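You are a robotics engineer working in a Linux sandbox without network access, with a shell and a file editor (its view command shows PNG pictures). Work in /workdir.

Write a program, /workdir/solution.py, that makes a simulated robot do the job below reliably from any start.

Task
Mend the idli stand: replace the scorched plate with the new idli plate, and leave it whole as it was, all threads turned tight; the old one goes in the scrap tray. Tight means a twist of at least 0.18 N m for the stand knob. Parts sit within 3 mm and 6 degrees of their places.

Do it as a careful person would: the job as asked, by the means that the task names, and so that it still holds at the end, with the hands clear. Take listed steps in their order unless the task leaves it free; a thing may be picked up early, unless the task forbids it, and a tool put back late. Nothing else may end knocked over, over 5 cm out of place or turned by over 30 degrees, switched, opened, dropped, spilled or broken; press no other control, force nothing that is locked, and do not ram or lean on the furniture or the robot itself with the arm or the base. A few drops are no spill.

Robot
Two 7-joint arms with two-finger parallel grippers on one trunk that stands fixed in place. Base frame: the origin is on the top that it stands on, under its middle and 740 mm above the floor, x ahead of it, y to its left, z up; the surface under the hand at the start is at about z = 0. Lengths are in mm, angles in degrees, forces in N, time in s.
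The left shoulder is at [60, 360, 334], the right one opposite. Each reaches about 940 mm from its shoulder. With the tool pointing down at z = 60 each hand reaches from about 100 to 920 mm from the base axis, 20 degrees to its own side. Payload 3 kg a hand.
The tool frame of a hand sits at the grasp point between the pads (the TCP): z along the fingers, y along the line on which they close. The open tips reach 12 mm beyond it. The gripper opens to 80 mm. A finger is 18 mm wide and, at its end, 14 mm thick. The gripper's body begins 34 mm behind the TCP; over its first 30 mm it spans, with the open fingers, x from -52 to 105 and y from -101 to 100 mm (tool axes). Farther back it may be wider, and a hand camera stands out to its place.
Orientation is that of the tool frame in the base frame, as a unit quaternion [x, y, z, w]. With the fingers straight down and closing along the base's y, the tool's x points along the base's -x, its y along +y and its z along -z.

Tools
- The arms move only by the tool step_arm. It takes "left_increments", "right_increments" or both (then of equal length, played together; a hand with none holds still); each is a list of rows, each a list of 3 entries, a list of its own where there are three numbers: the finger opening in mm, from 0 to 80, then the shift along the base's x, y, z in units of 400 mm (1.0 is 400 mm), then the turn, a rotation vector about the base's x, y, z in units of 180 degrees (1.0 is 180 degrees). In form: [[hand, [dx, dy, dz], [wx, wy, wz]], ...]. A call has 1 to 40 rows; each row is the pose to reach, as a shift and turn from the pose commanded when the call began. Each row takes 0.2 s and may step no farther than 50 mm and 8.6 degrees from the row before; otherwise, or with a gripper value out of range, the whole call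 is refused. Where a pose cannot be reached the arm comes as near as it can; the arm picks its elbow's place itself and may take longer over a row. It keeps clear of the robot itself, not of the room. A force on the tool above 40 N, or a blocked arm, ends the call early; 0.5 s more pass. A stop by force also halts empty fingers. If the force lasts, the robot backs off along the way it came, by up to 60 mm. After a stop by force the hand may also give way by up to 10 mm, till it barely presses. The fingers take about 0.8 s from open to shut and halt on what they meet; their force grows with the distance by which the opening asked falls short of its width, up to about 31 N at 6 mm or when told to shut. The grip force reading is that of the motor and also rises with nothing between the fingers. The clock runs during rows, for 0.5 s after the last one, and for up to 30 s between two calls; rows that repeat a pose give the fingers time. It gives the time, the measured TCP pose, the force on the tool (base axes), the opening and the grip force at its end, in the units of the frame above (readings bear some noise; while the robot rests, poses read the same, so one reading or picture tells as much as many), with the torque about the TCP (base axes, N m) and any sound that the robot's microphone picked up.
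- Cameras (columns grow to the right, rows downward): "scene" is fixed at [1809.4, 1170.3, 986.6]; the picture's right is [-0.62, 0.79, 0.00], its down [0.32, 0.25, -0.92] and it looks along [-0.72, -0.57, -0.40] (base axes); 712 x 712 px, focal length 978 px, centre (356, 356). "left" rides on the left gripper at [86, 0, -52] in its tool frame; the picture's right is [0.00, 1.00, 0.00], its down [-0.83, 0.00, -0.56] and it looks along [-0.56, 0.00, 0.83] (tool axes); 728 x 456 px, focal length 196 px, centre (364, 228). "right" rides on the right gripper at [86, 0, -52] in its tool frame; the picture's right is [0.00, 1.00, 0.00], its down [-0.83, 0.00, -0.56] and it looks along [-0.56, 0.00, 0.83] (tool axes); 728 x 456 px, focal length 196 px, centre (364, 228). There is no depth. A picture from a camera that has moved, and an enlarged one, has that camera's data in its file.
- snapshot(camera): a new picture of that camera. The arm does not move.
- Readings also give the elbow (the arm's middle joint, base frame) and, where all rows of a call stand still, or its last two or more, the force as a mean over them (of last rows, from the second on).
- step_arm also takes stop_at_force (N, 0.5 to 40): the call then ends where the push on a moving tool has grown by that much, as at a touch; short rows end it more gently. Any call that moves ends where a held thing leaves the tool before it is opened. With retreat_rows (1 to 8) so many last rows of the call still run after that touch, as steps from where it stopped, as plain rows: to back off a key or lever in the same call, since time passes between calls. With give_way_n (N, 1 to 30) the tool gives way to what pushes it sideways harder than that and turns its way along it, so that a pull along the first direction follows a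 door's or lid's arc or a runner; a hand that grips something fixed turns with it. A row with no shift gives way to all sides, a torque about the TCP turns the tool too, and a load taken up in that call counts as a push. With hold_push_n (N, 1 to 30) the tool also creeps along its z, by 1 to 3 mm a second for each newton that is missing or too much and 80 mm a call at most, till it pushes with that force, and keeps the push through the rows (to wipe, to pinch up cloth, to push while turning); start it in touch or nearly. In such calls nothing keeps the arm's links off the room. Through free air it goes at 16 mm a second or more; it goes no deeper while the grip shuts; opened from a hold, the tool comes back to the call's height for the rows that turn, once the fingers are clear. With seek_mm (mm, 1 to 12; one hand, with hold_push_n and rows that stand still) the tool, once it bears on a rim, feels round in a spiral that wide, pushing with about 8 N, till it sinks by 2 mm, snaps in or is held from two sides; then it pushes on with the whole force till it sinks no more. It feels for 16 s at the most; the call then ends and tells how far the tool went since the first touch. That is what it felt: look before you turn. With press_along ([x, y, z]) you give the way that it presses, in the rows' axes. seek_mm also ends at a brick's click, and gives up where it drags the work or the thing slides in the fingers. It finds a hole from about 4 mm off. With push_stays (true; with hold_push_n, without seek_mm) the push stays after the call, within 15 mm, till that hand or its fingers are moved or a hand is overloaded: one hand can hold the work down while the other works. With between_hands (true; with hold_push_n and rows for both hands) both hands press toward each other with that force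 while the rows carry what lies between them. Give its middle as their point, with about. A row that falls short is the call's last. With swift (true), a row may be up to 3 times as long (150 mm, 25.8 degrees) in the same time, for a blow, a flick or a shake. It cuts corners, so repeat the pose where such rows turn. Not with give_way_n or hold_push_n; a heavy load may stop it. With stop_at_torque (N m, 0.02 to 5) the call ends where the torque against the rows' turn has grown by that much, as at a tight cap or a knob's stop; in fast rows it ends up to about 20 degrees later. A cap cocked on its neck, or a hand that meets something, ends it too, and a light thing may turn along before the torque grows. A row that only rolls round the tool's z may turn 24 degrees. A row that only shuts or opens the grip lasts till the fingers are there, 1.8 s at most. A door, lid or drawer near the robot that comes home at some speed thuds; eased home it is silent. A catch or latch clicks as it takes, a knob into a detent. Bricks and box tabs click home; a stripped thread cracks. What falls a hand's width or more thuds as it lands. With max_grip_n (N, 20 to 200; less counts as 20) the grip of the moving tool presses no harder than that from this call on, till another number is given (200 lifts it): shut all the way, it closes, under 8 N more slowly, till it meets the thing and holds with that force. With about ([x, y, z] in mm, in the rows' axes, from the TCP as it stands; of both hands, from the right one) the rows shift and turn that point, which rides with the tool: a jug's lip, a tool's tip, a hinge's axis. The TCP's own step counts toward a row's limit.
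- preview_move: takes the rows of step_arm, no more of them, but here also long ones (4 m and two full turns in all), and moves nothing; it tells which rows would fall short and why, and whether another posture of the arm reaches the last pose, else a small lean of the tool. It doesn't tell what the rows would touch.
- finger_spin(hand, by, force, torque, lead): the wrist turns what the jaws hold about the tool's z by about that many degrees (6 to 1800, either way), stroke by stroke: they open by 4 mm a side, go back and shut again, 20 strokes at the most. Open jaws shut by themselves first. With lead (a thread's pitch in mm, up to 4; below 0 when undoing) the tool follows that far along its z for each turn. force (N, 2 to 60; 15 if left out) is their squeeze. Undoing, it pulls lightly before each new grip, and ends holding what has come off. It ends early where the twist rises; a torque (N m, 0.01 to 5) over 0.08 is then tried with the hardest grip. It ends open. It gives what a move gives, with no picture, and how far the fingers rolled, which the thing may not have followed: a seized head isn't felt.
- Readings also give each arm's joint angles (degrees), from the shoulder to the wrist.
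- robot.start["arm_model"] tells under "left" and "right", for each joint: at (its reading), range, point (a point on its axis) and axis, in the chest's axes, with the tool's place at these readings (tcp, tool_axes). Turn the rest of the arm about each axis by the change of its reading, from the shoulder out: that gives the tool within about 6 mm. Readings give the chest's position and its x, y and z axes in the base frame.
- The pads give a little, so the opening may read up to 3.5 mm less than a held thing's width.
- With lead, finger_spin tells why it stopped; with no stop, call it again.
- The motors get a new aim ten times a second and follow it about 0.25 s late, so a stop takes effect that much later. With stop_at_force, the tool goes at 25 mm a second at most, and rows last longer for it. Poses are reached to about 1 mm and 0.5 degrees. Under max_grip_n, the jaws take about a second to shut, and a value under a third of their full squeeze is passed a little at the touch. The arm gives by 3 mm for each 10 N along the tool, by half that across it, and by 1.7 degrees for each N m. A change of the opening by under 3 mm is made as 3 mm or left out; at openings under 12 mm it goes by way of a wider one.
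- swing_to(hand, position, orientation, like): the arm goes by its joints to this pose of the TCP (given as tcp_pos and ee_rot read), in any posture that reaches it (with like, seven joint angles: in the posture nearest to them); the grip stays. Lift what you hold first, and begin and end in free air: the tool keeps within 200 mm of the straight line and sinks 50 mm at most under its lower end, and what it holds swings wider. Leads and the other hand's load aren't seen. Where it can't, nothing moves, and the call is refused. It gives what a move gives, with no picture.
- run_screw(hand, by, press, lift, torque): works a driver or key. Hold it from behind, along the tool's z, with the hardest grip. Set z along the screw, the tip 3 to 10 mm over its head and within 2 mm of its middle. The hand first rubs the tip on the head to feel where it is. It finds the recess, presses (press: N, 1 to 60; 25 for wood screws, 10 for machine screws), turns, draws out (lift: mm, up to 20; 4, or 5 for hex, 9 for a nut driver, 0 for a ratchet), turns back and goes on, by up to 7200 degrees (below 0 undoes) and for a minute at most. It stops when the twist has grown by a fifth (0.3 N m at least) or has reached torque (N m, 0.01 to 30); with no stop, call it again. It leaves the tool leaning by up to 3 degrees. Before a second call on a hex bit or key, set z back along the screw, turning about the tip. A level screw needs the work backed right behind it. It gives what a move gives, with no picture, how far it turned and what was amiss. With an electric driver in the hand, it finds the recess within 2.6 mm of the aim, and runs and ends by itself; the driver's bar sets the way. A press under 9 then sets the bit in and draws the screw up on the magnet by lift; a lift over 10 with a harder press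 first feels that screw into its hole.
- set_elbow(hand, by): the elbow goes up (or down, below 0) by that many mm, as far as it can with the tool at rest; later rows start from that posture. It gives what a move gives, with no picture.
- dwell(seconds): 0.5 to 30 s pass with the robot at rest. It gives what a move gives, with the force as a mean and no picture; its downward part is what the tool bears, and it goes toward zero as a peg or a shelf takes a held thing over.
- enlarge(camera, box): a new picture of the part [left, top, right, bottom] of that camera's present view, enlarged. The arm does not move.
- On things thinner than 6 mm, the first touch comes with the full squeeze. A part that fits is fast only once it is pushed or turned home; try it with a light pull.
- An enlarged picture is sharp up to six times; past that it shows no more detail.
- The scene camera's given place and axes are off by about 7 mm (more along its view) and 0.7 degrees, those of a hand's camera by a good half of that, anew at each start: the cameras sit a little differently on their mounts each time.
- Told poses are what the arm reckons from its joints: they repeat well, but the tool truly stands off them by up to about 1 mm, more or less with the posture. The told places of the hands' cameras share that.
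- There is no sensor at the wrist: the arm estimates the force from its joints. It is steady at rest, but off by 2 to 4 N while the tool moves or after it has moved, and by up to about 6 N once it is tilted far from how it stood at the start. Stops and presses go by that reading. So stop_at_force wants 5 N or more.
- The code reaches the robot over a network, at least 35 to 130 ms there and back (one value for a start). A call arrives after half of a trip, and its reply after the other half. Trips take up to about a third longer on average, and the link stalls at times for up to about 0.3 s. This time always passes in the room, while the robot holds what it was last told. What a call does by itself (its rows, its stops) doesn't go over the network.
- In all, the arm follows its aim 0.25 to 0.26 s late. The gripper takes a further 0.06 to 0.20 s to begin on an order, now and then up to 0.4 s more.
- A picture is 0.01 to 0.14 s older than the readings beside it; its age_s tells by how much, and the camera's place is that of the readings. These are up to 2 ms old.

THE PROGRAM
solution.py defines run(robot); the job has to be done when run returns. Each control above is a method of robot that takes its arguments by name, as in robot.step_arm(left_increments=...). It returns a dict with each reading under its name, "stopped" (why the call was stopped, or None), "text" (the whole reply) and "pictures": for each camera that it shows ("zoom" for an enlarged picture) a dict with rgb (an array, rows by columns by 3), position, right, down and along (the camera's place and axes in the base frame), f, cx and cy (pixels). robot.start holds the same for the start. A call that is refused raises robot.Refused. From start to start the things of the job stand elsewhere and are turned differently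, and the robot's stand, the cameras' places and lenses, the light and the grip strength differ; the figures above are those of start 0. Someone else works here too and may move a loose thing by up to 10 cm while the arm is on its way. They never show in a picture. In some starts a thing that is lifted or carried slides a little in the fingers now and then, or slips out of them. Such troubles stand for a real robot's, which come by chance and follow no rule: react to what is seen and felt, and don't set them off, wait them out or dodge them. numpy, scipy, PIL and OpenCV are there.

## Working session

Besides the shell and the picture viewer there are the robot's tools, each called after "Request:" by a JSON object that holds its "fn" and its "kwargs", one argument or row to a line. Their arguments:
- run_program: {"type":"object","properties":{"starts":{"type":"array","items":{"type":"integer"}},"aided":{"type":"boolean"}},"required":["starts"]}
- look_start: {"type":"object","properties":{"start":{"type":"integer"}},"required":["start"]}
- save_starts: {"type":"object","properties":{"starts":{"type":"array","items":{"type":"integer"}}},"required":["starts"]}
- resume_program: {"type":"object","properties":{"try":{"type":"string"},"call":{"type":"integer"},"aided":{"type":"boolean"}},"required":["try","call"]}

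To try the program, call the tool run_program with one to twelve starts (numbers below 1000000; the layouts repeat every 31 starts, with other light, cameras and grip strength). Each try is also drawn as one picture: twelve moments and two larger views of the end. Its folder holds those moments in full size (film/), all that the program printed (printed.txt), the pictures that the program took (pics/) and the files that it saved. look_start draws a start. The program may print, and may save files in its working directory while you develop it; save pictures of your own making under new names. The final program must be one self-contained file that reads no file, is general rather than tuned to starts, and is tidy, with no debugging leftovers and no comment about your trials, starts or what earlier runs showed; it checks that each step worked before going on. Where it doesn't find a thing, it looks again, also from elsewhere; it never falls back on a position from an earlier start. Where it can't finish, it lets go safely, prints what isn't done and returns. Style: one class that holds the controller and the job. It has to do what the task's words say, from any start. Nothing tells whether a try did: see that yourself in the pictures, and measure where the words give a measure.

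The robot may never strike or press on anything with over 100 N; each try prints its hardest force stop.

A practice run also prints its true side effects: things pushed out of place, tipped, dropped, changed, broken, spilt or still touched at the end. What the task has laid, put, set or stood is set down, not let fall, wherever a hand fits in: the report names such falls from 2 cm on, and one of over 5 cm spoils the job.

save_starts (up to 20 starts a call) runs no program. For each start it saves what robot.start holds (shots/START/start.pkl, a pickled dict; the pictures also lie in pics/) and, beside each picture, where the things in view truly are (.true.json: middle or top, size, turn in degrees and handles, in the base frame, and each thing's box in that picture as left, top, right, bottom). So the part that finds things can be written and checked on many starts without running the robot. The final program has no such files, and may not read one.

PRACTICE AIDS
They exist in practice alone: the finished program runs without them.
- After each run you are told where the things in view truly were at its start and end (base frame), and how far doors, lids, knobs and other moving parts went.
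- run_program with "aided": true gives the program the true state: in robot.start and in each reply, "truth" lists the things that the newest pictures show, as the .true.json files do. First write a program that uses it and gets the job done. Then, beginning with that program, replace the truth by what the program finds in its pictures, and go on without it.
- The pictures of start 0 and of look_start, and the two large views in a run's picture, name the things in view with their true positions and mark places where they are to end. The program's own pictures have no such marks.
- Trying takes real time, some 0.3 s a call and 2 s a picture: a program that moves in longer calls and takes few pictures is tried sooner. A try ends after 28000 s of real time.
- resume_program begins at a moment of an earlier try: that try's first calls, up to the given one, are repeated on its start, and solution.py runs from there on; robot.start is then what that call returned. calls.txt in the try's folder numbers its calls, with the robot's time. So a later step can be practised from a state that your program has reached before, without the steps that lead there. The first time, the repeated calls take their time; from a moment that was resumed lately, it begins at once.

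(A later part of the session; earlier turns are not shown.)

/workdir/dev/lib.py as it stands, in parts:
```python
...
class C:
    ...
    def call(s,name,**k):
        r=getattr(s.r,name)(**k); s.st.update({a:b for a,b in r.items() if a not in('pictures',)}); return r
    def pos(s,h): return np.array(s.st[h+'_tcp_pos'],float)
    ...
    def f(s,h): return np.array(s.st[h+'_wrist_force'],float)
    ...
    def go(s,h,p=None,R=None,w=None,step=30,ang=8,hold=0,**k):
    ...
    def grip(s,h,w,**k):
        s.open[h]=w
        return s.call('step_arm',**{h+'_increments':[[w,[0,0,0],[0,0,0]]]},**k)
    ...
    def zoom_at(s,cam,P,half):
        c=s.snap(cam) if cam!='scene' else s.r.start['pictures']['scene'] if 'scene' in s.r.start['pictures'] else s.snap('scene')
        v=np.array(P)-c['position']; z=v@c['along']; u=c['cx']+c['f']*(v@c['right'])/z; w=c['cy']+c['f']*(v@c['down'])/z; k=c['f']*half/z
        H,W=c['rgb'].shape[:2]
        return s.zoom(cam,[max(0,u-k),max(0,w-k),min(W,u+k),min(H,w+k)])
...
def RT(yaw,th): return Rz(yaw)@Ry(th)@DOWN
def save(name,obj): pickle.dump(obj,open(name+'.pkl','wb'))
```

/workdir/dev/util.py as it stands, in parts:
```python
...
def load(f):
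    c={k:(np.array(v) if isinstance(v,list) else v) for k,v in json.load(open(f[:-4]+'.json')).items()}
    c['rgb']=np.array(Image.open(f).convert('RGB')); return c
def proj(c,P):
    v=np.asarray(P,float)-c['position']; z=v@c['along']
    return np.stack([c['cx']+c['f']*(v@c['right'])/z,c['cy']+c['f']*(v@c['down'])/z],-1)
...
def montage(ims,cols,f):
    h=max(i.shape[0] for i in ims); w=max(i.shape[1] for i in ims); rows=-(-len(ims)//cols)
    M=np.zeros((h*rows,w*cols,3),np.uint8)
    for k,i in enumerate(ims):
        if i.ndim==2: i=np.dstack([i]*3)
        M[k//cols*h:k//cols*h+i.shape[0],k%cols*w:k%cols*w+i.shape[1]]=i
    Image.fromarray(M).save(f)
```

Request:
{"fn": "run_program", "kwargs": {
  "starts": [0,1,2,4,7,10,13,15,17,22,28,30]
}}

```text
start 0: the program ran to its end; ended at 2 s after 3 calls; force stops 0; side effects: none; picture: runs/010_start0/film.png
truly, at the start (base frame, mm): idli stand foot middle [372.0, -166.0, 82.0], turned 34.0 degrees; idli plate middle [221.0, -155.0, 21.0], turned 91.0 degrees; idli plate middle [372.0, -165.0, 69.0], turned 94.0 degrees; idli plate middle [371.0, -165.0, 99.0], turned 34.0 degrees; idli plate middle [371.0, -165.0, 129.0], turned 94.0 degrees; stand knob middle [372.0, -166.0, 163.0], turned 34.0 degrees; scorched plate middle [372.0, -166.0, 39.0], turned 34.0 degrees; scrap top [196.0, 125.0, 4.0], turned 11.0 degrees
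truly, at the end (base frame, mm): idli stand foot middle [372.0, -166.0, 82.0], turned 34.0 degrees; idli plate middle [221.0, -155.0, 21.0], turned 91.0 degrees; idli plate middle [372.0, -165.0, 69.0], turned 94.0 degrees; idli plate middle [371.0, -165.0, 99.0], turned 34.0 degrees; idli plate middle [371.0, -165.0, 129.0], turned 94.0 degrees; stand knob middle [372.0, -166.0, 163.0], turned 34.0 degrees; scorched plate middle [372.0, -166.0, 39.0], turned 34.0 degrees; scrap top [196.0, 125.0, 4.0], turned 11.0 degrees; scrap tray middle [196.0, 125.0, 14.0], turned 11.0 degrees
left [17.9, -11.2, 0.9, 122.3, 10.9, 101.1, 17.8] None [400.1 200.7 380. ]
right [2.5, -11.4, 15.4, 122.0, 12.4, 101.9, 15.7] None [ 399.7 -199.7  380.2]

start 1: the program ran to its end; ended at 3 s after 3 calls; force stops 0; side effects: none; picture: runs/010_start1/film.png
truly, at the start (base frame, mm): idli stand foot middle [258.0, 187.0, 82.0], turned -145.0 degrees; idli plate middle [358.0, 203.0, 21.0], turned -153.0 degrees; idli plate middle [259.0, 187.0, 69.0], turned -75.0 degrees; idli plate middle [259.0, 187.0, 99.0], turned -134.0 degrees; idli plate middle [259.0, 187.0, 129.0], turned -73.0 degrees; stand knob middle [258.0, 187.0, 163.0], turned -125.0 degrees; scorched plate middle [258.0, 187.0, 39.0], turned -127.0 degrees; scrap top [237.0, -123.0, 4.0], turned -54.0 degrees; idli stand leaflet middle [651.0, 0.0, 133.0], turned -99.0 degrees
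truly, at the end (base frame, mm): idli stand foot middle [258.0, 187.0, 82.0], turned -145.0 degrees; idli plate middle [358.0, 203.0, 21.0], turned -153.0 degrees; idli plate middle [259.0, 187.0, 69.0], turned -75.0 degrees; idli plate middle [259.0, 187.0, 99.0], turned -134.0 degrees; idli plate middle [259.0, 187.0, 129.0], turned -73.0 degrees; stand knob middle [258.0, 187.0, 163.0], turned -125.0 degrees; scorched plate middle [258.0, 187.0, 39.0], turned -127.0 degrees; scrap top [237.0, -123.0, 4.0], turned -54.0 degrees; scrap tray middle [237.0, -123.0, 14.0], turned -54.0 degrees; idli stand leaflet middle [651.0, 0.0, 133.0], turned -99.0 degrees
left [-11.0, -12.5, 27.7, 121.9, 14.0, 102.6, 13.4] None [399.7 201.3 379.9]
right [21.8, -11.0, -2.5, 122.2, 10.2, 101.1, 18.6] None [ 399.5 -199.4  379.8]

start 2: the program ran to its end; ended at 3 s after 3 calls; force stops 0; side effects: none; picture: runs/010_start2/film.png
truly, at the start (base frame, mm): idli stand foot middle [322.0, -223.0, 82.0], turned 70.0 degrees; idli plate middle [260.0, -318.0, 24.0], turned 115.0 degrees; idli plate middle [321.0, -223.0, 69.0], turned 130.0 degrees; idli plate middle [322.0, -223.0, 99.0], turned 70.0 degrees; idli plate middle [322.0, -222.0, 129.0], turned 130.0 degrees; stand knob middle [322.0, -223.0, 163.0], turned 70.0 degrees; scorched plate middle [321.0, -223.0, 39.0], turned 69.0 degrees; scrap top [188.0, 70.0, 4.0], turned 88.0 degrees
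truly, at the end (base frame, mm): idli stand foot middle [322.0, -223.0, 82.0], turned 70.0 degrees; idli plate middle [260.0, -318.0, 24.0], turned 115.0 degrees; idli plate middle [321.0, -223.0, 69.0], turned 130.0 degrees; idli plate middle [322.0, -223.0, 99.0], turned 70.0 degrees; idli plate middle [322.0, -222.0, 129.0], turned 130.0 degrees; stand knob middle [322.0, -223.0, 163.0], turned 70.0 degrees; scorched plate middle [321.0, -223.0, 39.0], turned 69.0 degrees; scrap top [188.0, 70.0, 4.0], turned 88.0 degrees; scrap tray middle [188.0, 70.0, 14.0], turned 88.0 degrees
left [-17.1, -13.1, 33.3, 121.7, 14.9, 102.9, 12.2] None [399.8 199.6 379.9]
right [-2.5, -11.7, 20.0, 122.0, 12.9, 102.1, 14.6] None [ 399.7 -200.8  379.7]

start 4: the program ran to its end; ended at 2 s after 3 calls; force stops 0; side effects: none; picture: runs/010_start4/film.png
truly, at the start (base frame, mm): idli plate middle [252.0, -2.0, 21.0], turned -107.0 degrees; idli plate middle [132.0, -186.0, 69.0], turned -36.0 degrees; idli plate middle [132.0, -185.0, 99.0], turned -95.0 degrees; idli plate middle [133.0, -186.0, 129.0], turned -35.0 degrees; stand knob middle [132.0, -186.0, 163.0], turned -95.0 degrees; scorched plate middle [132.0, -186.0, 39.0], turned -95.0 degrees; scrap top [311.0, -436.0, 4.0], turned -119.0 degrees; idli stand leaflet middle [648.0, -247.0, 133.0], turned -83.0 degrees; scrap tray middle [311.0, -436.0, 14.0], turned -119.0 degrees
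truly, at the end (base frame, mm): idli stand foot middle [132.0, -186.0, 82.0], turned -95.0 degrees; idli plate middle [252.0, -2.0, 21.0], turned -107.0 degrees; idli plate middle [132.0, -186.0, 69.0], turned -36.0 degrees; idli plate middle [132.0, -185.0, 99.0], turned -95.0 degrees; idli plate middle [133.0, -186.0, 129.0], turned -35.0 degrees; stand knob middle [132.0, -186.0, 163.0], turned -95.0 degrees; scorched plate middle [132.0, -186.0, 39.0], turned -95.0 degrees; scrap top [311.0, -436.0, 4.0], turned -119.0 degrees; idli stand leaflet middle [648.0, -247.0, 133.0], turned -83.0 degrees
left [27.9, -11.5, -8.3, 122.5, 9.8, 100.4, 19.4] None [400.1 200.1 379.9]
right [-5.8, -11.9, 23.1, 121.9, 13.3, 102.1, 14.5] None [ 399.7 -199.5  379.5]

start 7: the program ran to its end; ended at 2 s after 3 calls; force stops 0; side effects: none; picture: runs/010_start7/film.png
truly, at the start (base frame, mm): idli stand foot middle [214.0, 120.0, 82.0], turned -112.0 degrees; idli plate middle [257.0, 241.0, 23.0], turned -68.0 degrees; idli plate middle [215.0, 120.0, 69.0], turned -52.0 degrees; idli plate middle [215.0, 120.0, 99.0], turned -112.0 degrees; idli plate middle [215.0, 120.0, 129.0], turned -52.0 degrees; stand knob middle [214.0, 120.0, 163.0], turned -112.0 degrees; scorched plate middle [215.0, 120.0, 39.0], turned -113.0 degrees; scrap top [242.0, -149.0, 4.0], turned -100.0 degrees; idli stand leaflet middle [619.0, -65.0, 133.0], turned -85.0 degrees
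truly, at the end (base frame, mm): idli stand foot middle [214.0, 120.0, 82.0], turned -112.0 degrees; idli plate middle [257.0, 241.0, 23.0], turned -68.0 degrees; idli plate middle [215.0, 120.0, 69.0], turned -52.0 degrees; idli plate middle [215.0, 120.0, 99.0], turned -112.0 degrees; idli plate middle [215.0, 120.0, 129.0], turned -52.0 degrees; stand knob middle [214.0, 120.0, 163.0], turned -112.0 degrees; scorched plate middle [215.0, 120.0, 39.0], turned -113.0 degrees; scrap top [242.0, -149.0, 4.0], turned -100.0 degrees; idli stand leaflet middle [619.0, -65.0, 133.0], turned -85.0 degrees; scrap tray middle [242.0, -149.0, 14.0], turned -100.0 degrees
left [8.5, -11.4, 9.8, 122.2, 11.7, 101.5, 16.7] None [399.5 200.3 380.2]
right [24.7, -11.1, -5.4, 122.3, 10.2, 100.9, 18.8] None [ 399.8 -199.5  379.5]

start 10: the program ran to its end; ended at 2 s after 3 calls; force stops 0; side effects: none; picture: runs/010_start10/film.png
truly, at the start (base frame, mm): idli stand foot middle [270.0, 24.0, 82.0], turned -108.0 degrees; idli plate middle [414.0, 283.0, 21.0], turned -101.0 degrees; idli plate middle [270.0, 24.0, 69.0], turned -48.0 degrees; idli plate middle [271.0, 25.0, 99.0], turned -108.0 degrees; idli plate middle [271.0, 24.0, 129.0], turned -48.0 degrees; stand knob middle [270.0, 24.0, 163.0], turned -108.0 degrees; scorched plate middle [270.0, 24.0, 39.0], turned -108.0 degrees; scrap top [259.0, -218.0, 4.0], turned -103.0 degrees; idli stand leaflet middle [655.0, -40.0, 133.0], turned -84.0 degrees
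truly, at the end (base frame, mm): idli stand foot middle [270.0, 24.0, 82.0], turned -108.0 degrees; idli plate middle [414.0, 283.0, 21.0], turned -101.0 degrees; idli plate middle [270.0, 24.0, 69.0], turned -48.0 degrees; idli plate middle [271.0, 25.0, 99.0], turned -108.0 degrees; idli plate middle [271.0, 24.0, 129.0], turned -48.0 degrees; stand knob middle [270.0, 24.0, 163.0], turned -108.0 degrees; scorched plate middle [270.0, 24.0, 39.0], turned -108.0 degrees; scrap top [259.0, -218.0, 4.0], turned -103.0 degrees; scrap tray middle [259.0, -218.0, 14.0], turned -103.0 degrees; idli stand leaflet middle [655.0, -40.0, 133.0], turned -84.0 degrees
left [13.3, -11.1, 5.3, 122.1, 11.2, 101.4, 17.2] None [399.7 200.  380.6]
right [9.9, -11.4, 8.5, 122.3, 11.5, 101.3, 16.8] None [ 399.7 -200.5  380. ]

start 13: the program ran to its end; ended at 2 s after 3 calls; force stops 0; side effects: none; picture: runs/010_start13/film.png
truly, at the start (base frame, mm): idli stand foot middle [321.0, 104.0, 82.0], turned -65.0 degrees; idli plate middle [345.0, 268.0, 21.0], turned 29.0 degrees; idli plate middle [321.0, 103.0, 69.0], turned 18.0 degrees; idli plate middle [322.0, 104.0, 99.0], turned -31.0 degrees; idli plate middle [321.0, 103.0, 129.0], turned 29.0 degrees; stand knob middle [321.0, 104.0, 163.0], turned -64.0 degrees; scorched plate middle [322.0, 103.0, 39.0], turned -32.0 degrees; scrap top [301.0, -154.0, 4.0], turned -102.0 degrees; idli stand leaflet middle [659.0, 3.0, 133.0], turned -98.0 degrees; scrap tray middle [301.0, -154.0, 14.0], turned -102.0 degrees
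truly, at the end (base frame, mm): idli stand foot middle [321.0, 104.0, 82.0], turned -65.0 degrees; idli plate middle [345.0, 268.0, 21.0], turned 29.0 degrees; idli plate middle [321.0, 103.0, 69.0], turned 18.0 degrees; idli plate middle [322.0, 104.0, 99.0], turned -31.0 degrees; idli plate middle [321.0, 103.0, 129.0], turned 29.0 degrees; stand knob middle [321.0, 104.0, 163.0], turned -64.0 degrees; scorched plate middle [322.0, 103.0, 39.0], turned -32.0 degrees; scrap top [301.0, -154.0, 4.0], turned -102.0 degrees; scrap tray middle [301.0, -154.0, 14.0], turned -102.0 degrees; idli stand leaflet middle [659.0, 3.0, 133.0], turned -98.0 degrees
left [10.3, -11.3, 8.1, 122.3, 11.4, 101.3, 16.7] None [399.6 200.5 380. ]
right [18.1, -11.3, 0.8, 122.4, 10.7, 101.0, 17.9] None [ 399.5 -200.4  380.6]

start 15: the program ran to its end; ended at 3 s after 3 calls; force stops 0; side effects: none; picture: runs/010_start15/film.png
truly, at the start (base frame, mm): idli stand foot middle [333.0, 160.0, 82.0], turned -129.0 degrees; idli plate middle [412.0, 223.0, 27.0], turned -88.0 degrees; idli plate middle [333.0, 159.0, 69.0], turned -69.0 degrees; idli plate middle [333.0, 159.0, 99.0], turned -129.0 degrees; idli plate middle [333.0, 160.0, 129.0], turned -69.0 degrees; stand knob middle [333.0, 160.0, 163.0], turned -129.0 degrees; scorched plate middle [333.0, 161.0, 39.0], turned -133.0 degrees; scrap top [186.0, -125.0, 4.0], turned 85.0 degrees; idli stand leaflet middle [628.0, -108.0, 133.0], turned -106.0 degrees
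truly, at the end (base frame, mm): idli stand foot middle [333.0, 160.0, 82.0], turned -129.0 degrees; idli plate middle [412.0, 223.0, 27.0], turned -88.0 degrees; idli plate middle [333.0, 159.0, 69.0], turned -69.0 degrees; idli plate middle [333.0, 159.0, 99.0], turned -129.0 degrees; idli plate middle [333.0, 160.0, 129.0], turned -69.0 degrees; stand knob middle [333.0, 160.0, 163.0], turned -129.0 degrees; scorched plate middle [333.0, 161.0, 39.0], turned -133.0 degrees; scrap top [186.0, -125.0, 4.0], turned 85.0 degrees; idli stand leaflet middle [628.0, -108.0, 133.0], turned -106.0 degrees; scrap tray middle [186.0, -125.0, 14.0], turned 85.0 degrees
left [7.3, -11.3, 10.8, 122.1, 11.8, 101.5, 16.4] None [399.9 200.3 380.2]
right [16.9, -11.0, 2.0, 122.2, 10.8, 101.2, 17.5] None [ 399.9 -199.9  379.9]

start 17: the program ran to its end; ended at 2 s after 3 calls; force stops 0; side effects: none; picture: runs/010_start17/film.png
truly, at the start (base frame, mm): idli stand foot middle [387.0, 274.0, 84.0], turned -87.0 degrees; idli plate middle [382.0, 403.0, 24.0], turned -110.0 degrees; idli plate middle [387.0, 275.0, 70.0], turned -48.0 degrees; idli plate middle [387.0, 274.0, 100.0], turned -93.0 degrees; idli plate middle [387.0, 273.0, 130.0], turned -33.0 degrees; stand knob middle [386.0, 272.0, 164.0], turned -84.0 degrees; scorched plate middle [387.0, 275.0, 40.0], turned -87.0 degrees; scrap top [319.0, -102.0, 4.0], turned -67.0 degrees; idli stand leaflet middle [641.0, 249.0, 133.0], turned -91.0 degrees; scrap tray middle [319.0, -102.0, 14.0], turned -67.0 degrees
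truly, at the end (base frame, mm): idli stand foot middle [387.0, 274.0, 84.0], turned -87.0 degrees; idli plate middle [382.0, 403.0, 24.0], turned -110.0 degrees; idli plate middle [387.0, 275.0, 70.0], turned -48.0 degrees; idli plate middle [387.0, 274.0, 100.0], turned -93.0 degrees; idli plate middle [387.0, 273.0, 130.0], turned -33.0 degrees; stand knob middle [386.0, 272.0, 164.0], turned -84.0 degrees; scorched plate middle [387.0, 275.0, 40.0], turned -87.0 degrees; scrap top [319.0, -102.0, 4.0], turned -67.0 degrees; idli stand leaflet middle [641.0, 249.0, 133.0], turned -91.0 degrees; scrap tray middle [319.0, -102.0, 14.0], turned -67.0 degrees
left [16.6, -11.0, 2.4, 122.2, 10.8, 101.2, 17.9] None [400.2 199.1 379.4]
right [9.9, -11.2, 8.4, 122.2, 11.8, 101.4, 16.7] None [ 399.4 -199.7  379.8]

start 22: the program ran to its end; ended at 3 s after 3 calls; force stops 0; side effects: none; picture: runs/010_start22/film.png
truly, at the start (base frame, mm): idli stand foot middle [391.0, 388.0, 82.0], turned -61.0 degrees; idli plate middle [260.0, 457.0, 21.0], turned -78.0 degrees; idli plate middle [391.0, 388.0, 69.0], turned -1.0 degrees; idli plate middle [391.0, 389.0, 99.0], turned -61.0 degrees; idli plate middle [391.0, 389.0, 129.0], turned -1.0 degrees; stand knob middle [391.0, 388.0, 163.0], turned -61.0 degrees; scorched plate middle [391.0, 388.0, 39.0], turned -61.0 degrees; scrap top [344.0, -3.0, 4.0], turned -93.0 degrees; idli stand leaflet middle [656.0, 236.0, 133.0], turned -82.0 degrees; scrap tray middle [344.0, -3.0, 14.0], turned -93.0 degrees
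truly, at the end (base frame, mm): idli stand foot middle [391.0, 388.0, 82.0], turned -61.0 degrees; idli plate middle [260.0, 457.0, 21.0], turned -78.0 degrees; idli plate middle [391.0, 388.0, 69.0], turned -1.0 degrees; idli plate middle [391.0, 389.0, 99.0], turned -61.0 degrees; idli plate middle [391.0, 389.0, 129.0], turned -1.0 degrees; stand knob middle [391.0, 388.0, 163.0], turned -61.0 degrees; scorched plate middle [391.0, 388.0, 39.0], turned -61.0 degrees; scrap top [344.0, -3.0, 4.0], turned -93.0 degrees; idli stand leaflet middle [656.0, 236.0, 133.0], turned -82.0 degrees; scrap tray middle [344.0, -3.0, 14.0], turned -93.0 degrees
left [-7.2, -12.1, 24.0, 122.0, 13.6, 102.2, 14.0] None [400.4 202.1 379.7]
right [21.5, -10.8, -2.2, 122.0, 10.3, 101.1, 18.2] None [ 400.5 -199.1  379.4]

start 28: the program ran to its end; ended at 3 s after 3 calls; force stops 0; side effects: none; picture: runs/010_start28/film.png
truly, at the start (base frame, mm): idli stand foot middle [312.0, 192.0, 82.0], turned -65.0 degrees; idli plate middle [268.0, 308.0, 28.0], turned -106.0 degrees; idli plate middle [311.0, 192.0, 69.0], turned -5.0 degrees; idli plate middle [311.0, 192.0, 99.0], turned -65.0 degrees; idli plate middle [311.0, 192.0, 129.0], turned -5.0 degrees; stand knob middle [312.0, 192.0, 163.0], turned -65.0 degrees; scorched plate middle [311.0, 192.0, 39.0], turned -65.0 degrees; scrap top [311.0, -195.0, 4.0], turned -79.0 degrees; idli stand leaflet middle [540.0, 167.0, 133.0], turned -94.0 degrees
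truly, at the end (base frame, mm): idli stand foot middle [312.0, 192.0, 82.0], turned -65.0 degrees; idli plate middle [268.0, 308.0, 28.0], turned -106.0 degrees; idli plate middle [311.0, 192.0, 69.0], turned -5.0 degrees; idli plate middle [311.0, 192.0, 99.0], turned -65.0 degrees; idli plate middle [311.0, 192.0, 129.0], turned -5.0 degrees; stand knob middle [312.0, 192.0, 163.0], turned -65.0 degrees; scorched plate middle [311.0, 192.0, 39.0], turned -65.0 degrees; scrap top [311.0, -195.0, 4.0], turned -79.0 degrees; idli stand leaflet middle [540.0, 167.0, 133.0], turned -94.0 degrees; scrap tray middle [311.0, -195.0, 14.0], turned -79.0 degrees
left [7.4, -11.1, 10.9, 122.0, 11.8, 101.6, 16.6] None [400.  199.4 380.2]
right [16.2, -11.6, 2.6, 122.7, 11.1, 100.7, 17.7] None [ 398.9 -199.9  379.8]

start 30: the program ran to its end; ended at 3 s after 3 calls; force stops 0; side effects: none; picture: runs/010_start30/film.png
truly, at the start (base frame, mm): idli stand foot middle [64.0, 171.0, 82.0], turned -139.0 degrees; idli plate middle [220.0, 276.0, 21.0], turned -87.0 degrees; idli plate middle [64.0, 170.0, 69.0], turned -79.0 degrees; idli plate middle [64.0, 170.0, 99.0], turned -139.0 degrees; idli plate middle [64.0, 170.0, 129.0], turned -79.0 degrees; stand knob middle [64.0, 171.0, 163.0], turned -139.0 degrees; scorched plate middle [64.0, 171.0, 39.0], turned -139.0 degrees; scrap top [259.0, -240.0, 4.0], turned -80.0 degrees; idli stand leaflet middle [599.0, 10.0, 133.0], turned -96.0 degrees
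truly, at the end (base frame, mm): idli stand foot middle [64.0, 171.0, 82.0], turned -139.0 degrees; idli plate middle [220.0, 276.0, 21.0], turned -87.0 degrees; idli plate middle [64.0, 170.0, 69.0], turned -79.0 degrees; idli plate middle [64.0, 170.0, 99.0], turned -139.0 degrees; idli plate middle [64.0, 170.0, 129.0], turned -79.0 degrees; stand knob middle [64.0, 171.0, 163.0], turned -139.0 degrees; scorched plate middle [64.0, 171.0, 39.0], turned -139.0 degrees; scrap top [259.0, -240.0, 4.0], turned -80.0 degrees; scrap tray middle [259.0, -240.0, 14.0], turned -80.0 degrees; idli stand leaflet middle [599.0, 10.0, 133.0], turned -96.0 degrees
left [-17.3, -13.5, 33.4, 122.0, 14.8, 102.8, 12.0] None [399.6 201.5 379.6]
right [23.0, -11.2, -3.7, 122.4, 10.4, 100.6, 18.6] None [ 400.3 -199.   379.5]
```

```bash
cd /workdir; ls runs
```

```text
002_start1
005_start3
006_start3
007_start3
008_start3
009_start3
010_start0
010_start1
010_start10
010_start13
010_start15
010_start17
010_start2
010_start22
010_start28
010_start30
010_start4
010_start7
```

```bash
cd /workdir; python3 -c "
import sys; sys.path.insert(0,'dev')
from util import *; import pickle
ims=[]
for s in [0,1,4,13,17,30]:
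    for h,p,st in pickle.load(open(f'runs/010_start{s}/survey.pkl','rb')): ims.append(p['rgb'][:390])
montage(ims,2,'pics/a.png')
"
```

```text
(no output)
```

View /workdir/pics/a.png

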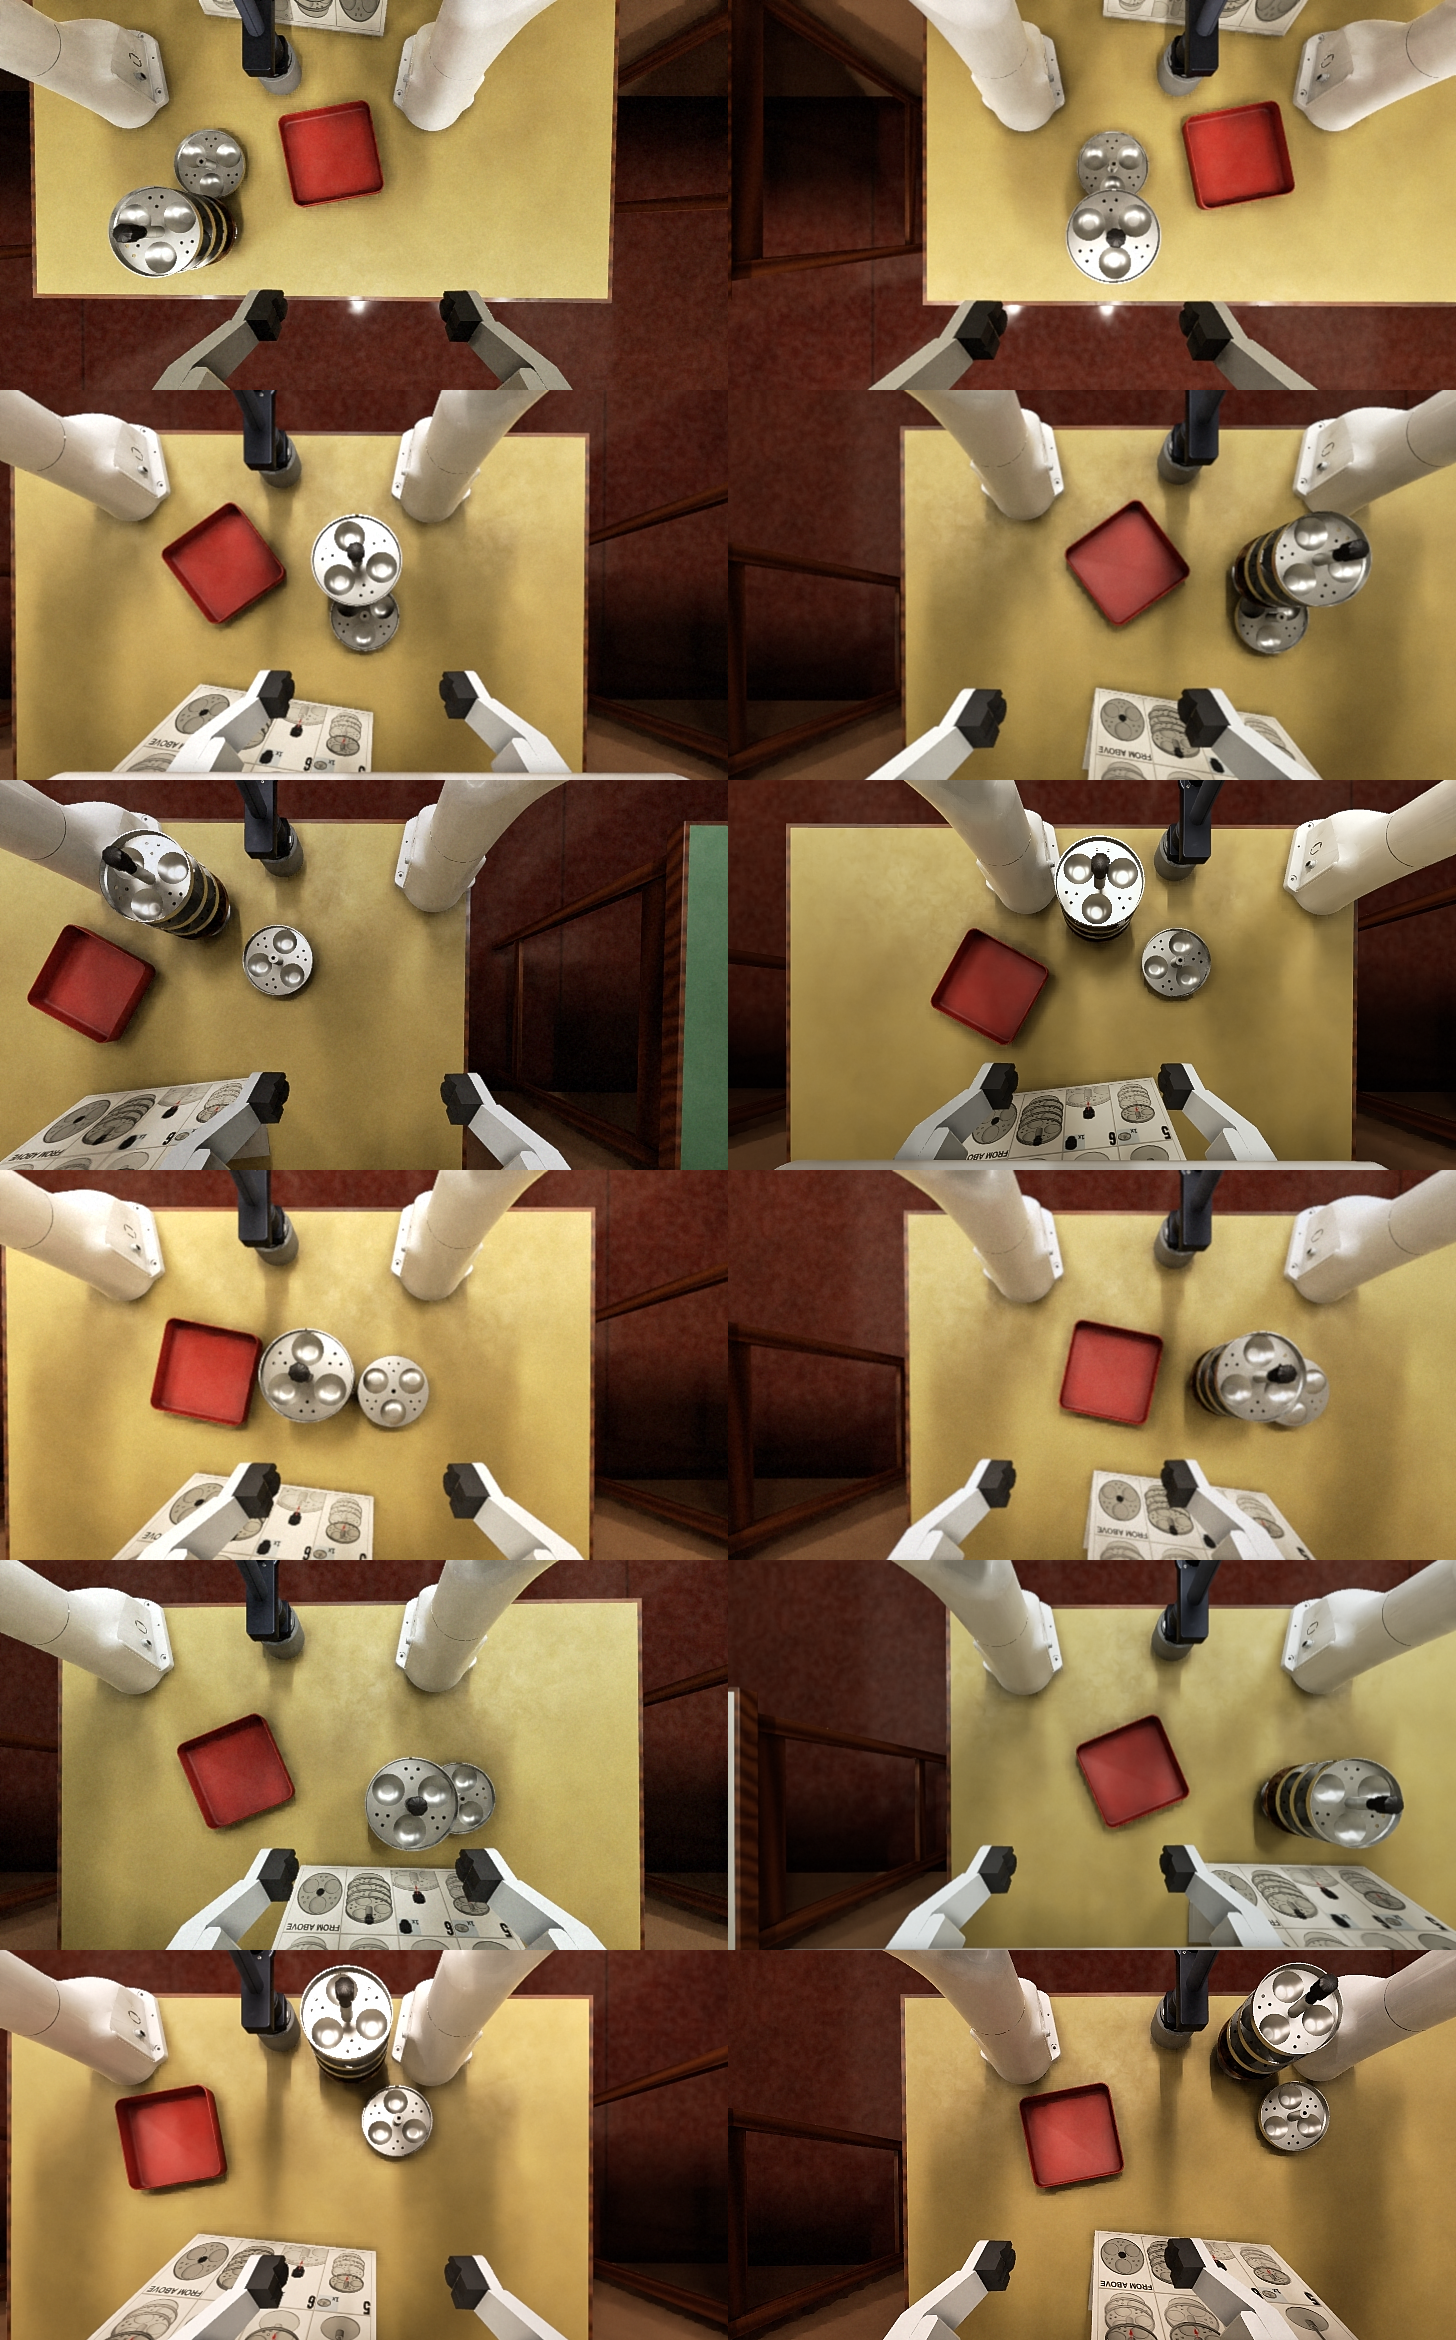

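```bash
cd /workdir; tail -2 runs/009_start3/calls.txt; cat > dev/e6.py <<'E'
def run(robot):
    c=C(robot); h='left'; c.open[h]=80
    out=[]
    def view(name,P,yaw,th,dist,half,fw=0):
        R=RT(yaw,th); cam=R@np.array([86,0,-52.]); al=R@np.array([-.56,0,.83]); dn=R@np.array([-.83,0,-.56])
        tcp=np.array(P)-al*dist-cam+dn*fw
        c.go(h,tcp,R,step=45)
        p=c.zoom_at(h,P,half); out.append((name,p,dict(c.st)))
    P=[420,559,20]
    c.go(h,[420,559,250],RT(90,34),step=45)
    view('plate',P,90,34,200,95,20); view('plate',P,130,34,260,95,30); view('plate',P,40,5,240,95,30); view('plate',P,90,62,240,95,30)
    c.go(h,[420,480,250],RT(90,34),step=45)
    view('knob',[470,399,13],90,34,220,35,20); view('knob',[470,399,13],20,0,240,35,20)
    c.go(h,[420,400,280],RT(90,34),step=45)
    view('foot',[367,230,20],90,34,330,90,20)
    save('views',out)
E
cat dev/lib.py dev/e6.py > solution.py
```

```text
110 299.5 s snapshot
111 299.7 s enlarge
```

Request:
{"fn": "resume_program", "kwargs": {
  "try": "runs/009_start3",
  "call": 108
}}

```text
start 3: the program ran to its end; ended at 323 s after 24 calls; force stops 0; side effects: none; picture: runs/011_start3/film.png
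truly, at the start (base frame, mm): idli stand foot middle [369.0, 232.0, 82.0], turned -36.0 degrees; idli plate middle [245.0, 368.0, 21.0], turned -78.0 degrees; idli plate middle [369.0, 232.0, 69.0], turned 24.0 degrees; idli plate middle [368.0, 232.0, 99.0], turned -36.0 degrees; idli plate middle [369.0, 232.0, 129.0], turned 24.0 degrees; stand knob middle [369.0, 232.0, 163.0], turned -36.0 degrees; scorched plate middle [369.0, 232.0, 39.0], turned -36.0 degrees; scrap top [270.0, -13.0, 4.0], turned -89.0 degrees; idli stand leaflet middle [660.0, 242.0, 133.0], turned -85.0 degrees; scrap tray middle [270.0, -13.0, 14.0], turned -89.0 degrees
truly, at the end (base frame, mm): idli stand foot middle [367.0, 230.0, 82.0], turned -31.0 degrees; idli plate middle [245.0, 368.0, 21.0], turned -78.0 degrees; idli plate middle [429.0, -191.0, 21.0], turned 32.0 degrees; idli plate middle [250.0, 562.0, 21.0], turned -45.0 degrees; idli plate middle [420.0, 559.0, 21.0], turned 29.0 degrees; stand knob middle [470.0, 399.0, 13.0], turned -36.0 degrees; scorched plate middle [270.0, -14.0, 25.0], turned -32.0 degrees; scrap top [270.0, -13.0, 4.0], turned -89.0 degrees; idli stand leaflet middle [660.0, 242.0, 133.0], turned -85.0 degrees; scrap tray middle [270.0, -13.0, 14.0], turned -89.0 degrees
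```

```bash
cd /workdir; python3 -c "
import sys; sys.path.insert(0,'dev')
from util import *; import pickle
V=pickle.load(open('runs/011_start3/views.pkl','rb'))
for n,p,st in V: print(n,p['rgb'].shape,p['f'],p['cx'],p['cy'])
montage([p['rgb'] for n,p,st in V][:6],3,'pics/a.png')
"
```

```text
plate (456, 728, 3) 479.8 366.5 277.0
plate (456, 728, 3) 624.1 370.4 302.9
plate (456, 728, 3) 575.8 365.5 300.1
plate (456, 728, 3) 575.8 365.5 303.0
knob (456, 728, 3) 1439.4 375.0 353.0
knob (456, 728, 3) 1565.7 368.0 360.0
foot (456, 728, 3) 834.0 368.3 281.3
```

View /workdir/pics/a.png

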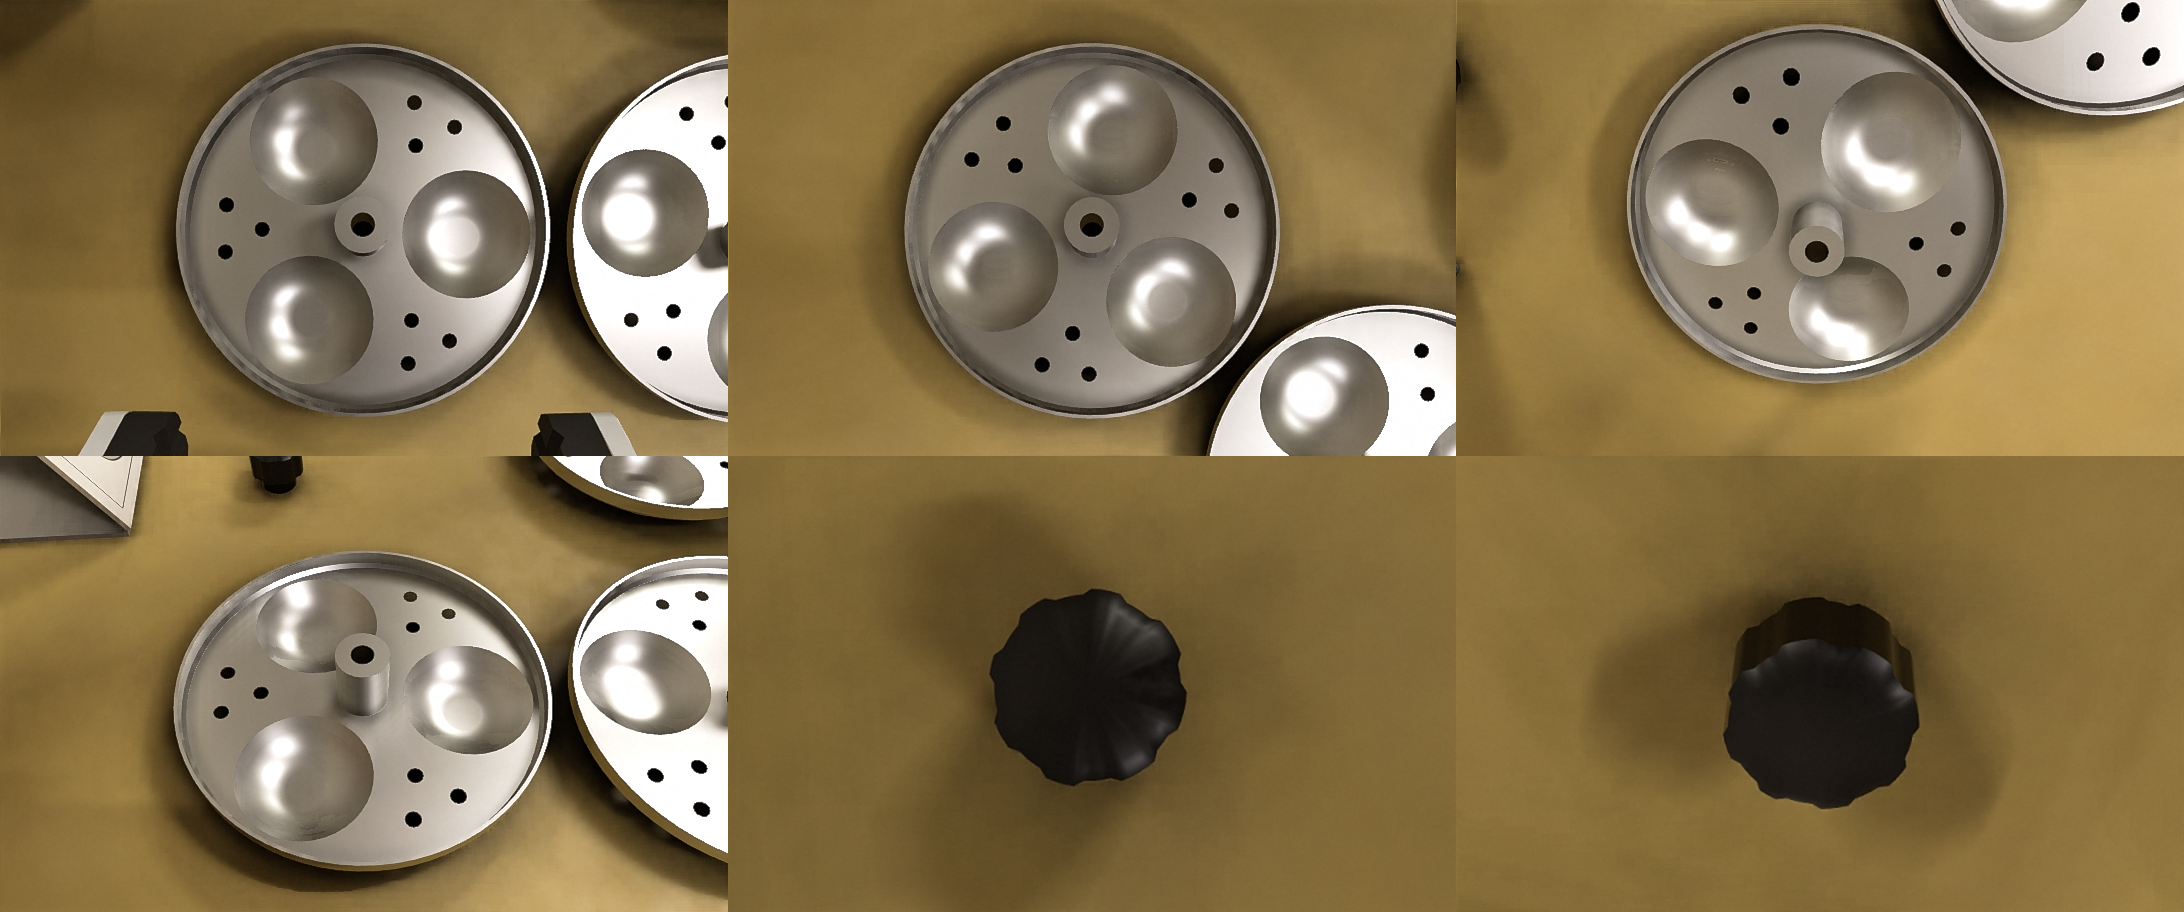

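```bash
cd /workdir; cat > dev/dims.py <<'E'
import sys; sys.path.insert(0,'dev')
from util import *; import pickle
from scipy.optimize import least_squares
from scipy.ndimage import map_coordinates
V=[v for v in pickle.load(open('runs/011_start3/views.pkl','rb')) if v[0]=='plate']
names=['Rout','zrim','rc','Rcup','zd','r1','r2','a2','Rh','Rhub','zhub','Rb','Rin']
g0=np.array([78.5,20,45,27.7,13,44,60.6,9.7,3.2,10.5,42,4.6,77.])
def model(g):
    Rout,zrim,rc,Rcup,zd,r1,r2,a2,Rh,Rhub,zhub,Rb,Rin=g
    C=[(0,0,zrim,Rout,90),(0,0,zhub,Rhub,24),(0,0,zhub,Rb,16),(0,0,zrim,Rin,60)]
    for k in range(3):
        a=np.radians(120*k); C.append((rc*np.cos(a),rc*np.sin(a),zd,Rcup,40))
        for r,b in((r1,60),(r2,60-a2),(r2,60+a2)):
            b=a+np.radians(b); C.append((r*np.cos(b),r*np.sin(b),zd,Rh,10))
    P=[];N=[]
    for x,y,z,r,n in C:
        t=np.arange(n)*2*np.pi/n; d=np.stack([np.cos(t),np.sin(t),0*t],1); P.append([x,y,z]+r*d); N.append(d)
    return np.vstack(P),np.vstack(N)
def world(P,q): return Rot.from_rotvec(q[3:]).apply(P)+q[:3]
Q=[np.array([420,559,0,0,0,np.radians(59)]) for v in V]; g=g0.copy()
for it,rng in enumerate([14,10,6,4,2.5,2,1.5,1.5]):
    obs=[]
    P,N=model(g)
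    for (n,c,st),q in zip(V,Q):
        uv=proj(c,world(P,q)); T=np.cross([0,0,1],N); t=proj(c,world(P+T*.01,q))-uv; t/=np.linalg.norm(t,axis=1)[:,None]; nn=np.stack([t[:,1],-t[:,0]],1)
        s=np.arange(-rng-.5,rng+.51,.25); S=uv[:,None]+s[None,:,None]*nn[:,None]-.5
        im=cv2.GaussianBlur(c['rgb'].astype(np.float32),(0,0),.6)
        pr=np.stack([map_coordinates(im[...,k],[S[...,1],S[...,0]],order=1) for k in range(3)],-1)
        gr=np.linalg.norm(pr[:,4:]-pr[:,:-4],axis=-1); i=(gr*np.exp(-(s[2:-2]/rng)**2/2)).argmax(1)
        obs.append((uv+s[2:-2][i][:,None]*nn,nn,gr.max(1)>8))
    free=it>=4
    def res(x):
        gg=x[24:] if free else g
        P,N=model(gg); r=[]
        for k,((n,c,st),(m,nn,ok)) in enumerate(zip(V,obs)): r.append((((proj(c,world(P,x[6*k:6*k+6]))-m)*nn).sum(1))[ok])
        r.append([100*(gg[0]-78.5),100*(gg[10]-42)])
        return np.concatenate(r)
    x=least_squares(res,np.concatenate(Q+[g]),loss='cauchy',f_scale=max(.4,rng/4)).x; Q=[x[6*k:6*k+6] for k in range(4)]
    if free: g=x[24:]
    print(it,np.median(abs(res(x))))
print(dict(zip(names,g.round(2))))
for q in Q: print(q[:3].round(2),np.degrees(q[3:]).round(2))
E
python3 dev/dims.py
```

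```text
0 0.6986682955613435
1 0.486479429082987
2 0.4066275393963896
3 0.31845721570435565
4 0.15362689938618507
5 0.16099035635690265
6 0.0406769402702376
7 0.026240817869824476
{'Rout': np.float64(78.5), 'zrim': np.float64(22.38), 'rc': np.float64(45.14), 'Rcup': np.float64(27.98), 'zd': np.float64(14.34), 'r1': np.float64(44.13), 'r2': np.float64(60.82), 'a2': np.float64(9.75), 'Rh': np.float64(3.22), 'Rhub': np.float64(10.8), 'zhub': np.float64(42.0), 'Rb': np.float64(4.57), 'Rin': np.float64(77.0)}
[421.11 559.27  -4.29] [ 1.90e-01 -5.00e-02  5.87e+01]
[419.86 560.06  -2.87] [ 0.11  0.18 58.72]
[422.09 558.97  -2.88] [ 4.000e-02 -2.500e-01  5.874e+01]
[420.95 558.12  -2.91] [ 0.17 -0.14 58.62]
```

```bash
cd /workdir; tail -1 runs/011_start3/calls.txt; cat > dev/e7.py <<'E'
def run(robot):
    c=C(robot); h='left'; c.open[h]=40
    log=open('log.txt','w')
    def near(P,tag,cam=h):
        T=robot.snapshot(camera=cam)['truth']
        t=min([t for t in T if 'plate' in t['name']],key=lambda t:np.linalg.norm(np.array(t['centre'])-P))
        ft=[(t['centre'],t['yaw']) for t in T if 'foot' in t['name']]
        print(tag,t['centre'],t['yaw'],t['tilt'],ft,c.pos(h),c.f(h),c.st[h+'_gripper_width'],c.st['stopped'],file=log,flush=True); return t
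    S=np.array([367,230,0.])
    for i,(P,yaw) in enumerate([((420,559),90),((250,562),75),((429,-191),105),((245,368),30)]):
        R=RT(yaw,42); off=R@np.array([0,0,3.]); up=4 if i else -2
        G=np.array([*P,42-up])-off
        c.go(h,[c.pos(h)[0],c.pos(h)[1],240],step=45)
        c.go(h,[G[0],G[1],240],R,step=45); t=near([*P,21],'above'); G=np.array([*t['centre'][:2],42-up])-off
        c.go(h,G+[0,0,15],R,step=40); c.go(h,G,R,step=6); c.grip(h,0); near(G,'gripped')
        c.call('dwell',seconds=2); near(G,'dwelt')
        c.go(h,[G[0],G[1],215],R,step=30); near(c.pos(h),'lifted')
        A=S+[0,0,164+30+6-up]-off
        c.go(h,[A[0],A[1],215],R,step=40); c.go(h,A,R); near(c.pos(h),'carried')
        top=60+30*i
        E=S+[0,0,top-up+(5 if i==0 else 0.5)]-off
        c.go(h,E,R,step=5,stop_at_force=6); near(c.pos(h),'down')
        c.grip(h,40); near(c.pos(h),'released')
        c.go(h,[E[0],E[1],240],step=40); near([*S[:2],top-21],'left')
        if i==3: break
E
cat dev/lib.py dev/e7.py > solution.py
```

```text
132 323.0 s enlarge
```

Request:
{"fn": "resume_program", "kwargs": {
  "try": "runs/011_start3",
  "call": 132,
  "aided": true
}}

```text
start 3: the program ran to its end; ended at 416 s after 80 calls; force stops 0; side effects: none; picture: runs/012_start3/film.png
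truly, at the start (base frame, mm): idli stand foot middle [369.0, 232.0, 82.0], turned -36.0 degrees; idli plate middle [245.0, 368.0, 21.0], turned -78.0 degrees; idli plate middle [369.0, 232.0, 69.0], turned 24.0 degrees; idli plate middle [368.0, 232.0, 99.0], turned -36.0 degrees; idli plate middle [369.0, 232.0, 129.0], turned 24.0 degrees; stand knob middle [369.0, 232.0, 163.0], turned -36.0 degrees; scorched plate middle [369.0, 232.0, 39.0], turned -36.0 degrees; scrap top [270.0, -13.0, 4.0], turned -89.0 degrees; idli stand leaflet middle [660.0, 242.0, 133.0], turned -85.0 degrees; scrap tray middle [270.0, -13.0, 14.0], turned -89.0 degrees
truly, at the end (base frame, mm): idli stand foot middle [367.0, 230.0, 82.0], turned -31.0 degrees; idli plate middle [367.0, 230.0, 99.0], turned -78.0 degrees; idli plate middle [367.0, 231.0, 69.0], turned 31.0 degrees; idli plate middle [366.0, 230.0, 39.0], turned -45.0 degrees; idli plate middle [414.0, 559.0, 21.0], turned 31.0 degrees; stand knob middle [470.0, 399.0, 13.0], turned -36.0 degrees; scorched plate middle [270.0, -14.0, 25.0], turned -32.0 degrees; scrap top [270.0, -13.0, 4.0], turned -89.0 degrees; idli stand leaflet middle [660.0, 242.0, 133.0], turned -85.0 degrees; scrap tray middle [270.0, -13.0, 14.0], turned -89.0 degrees
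```

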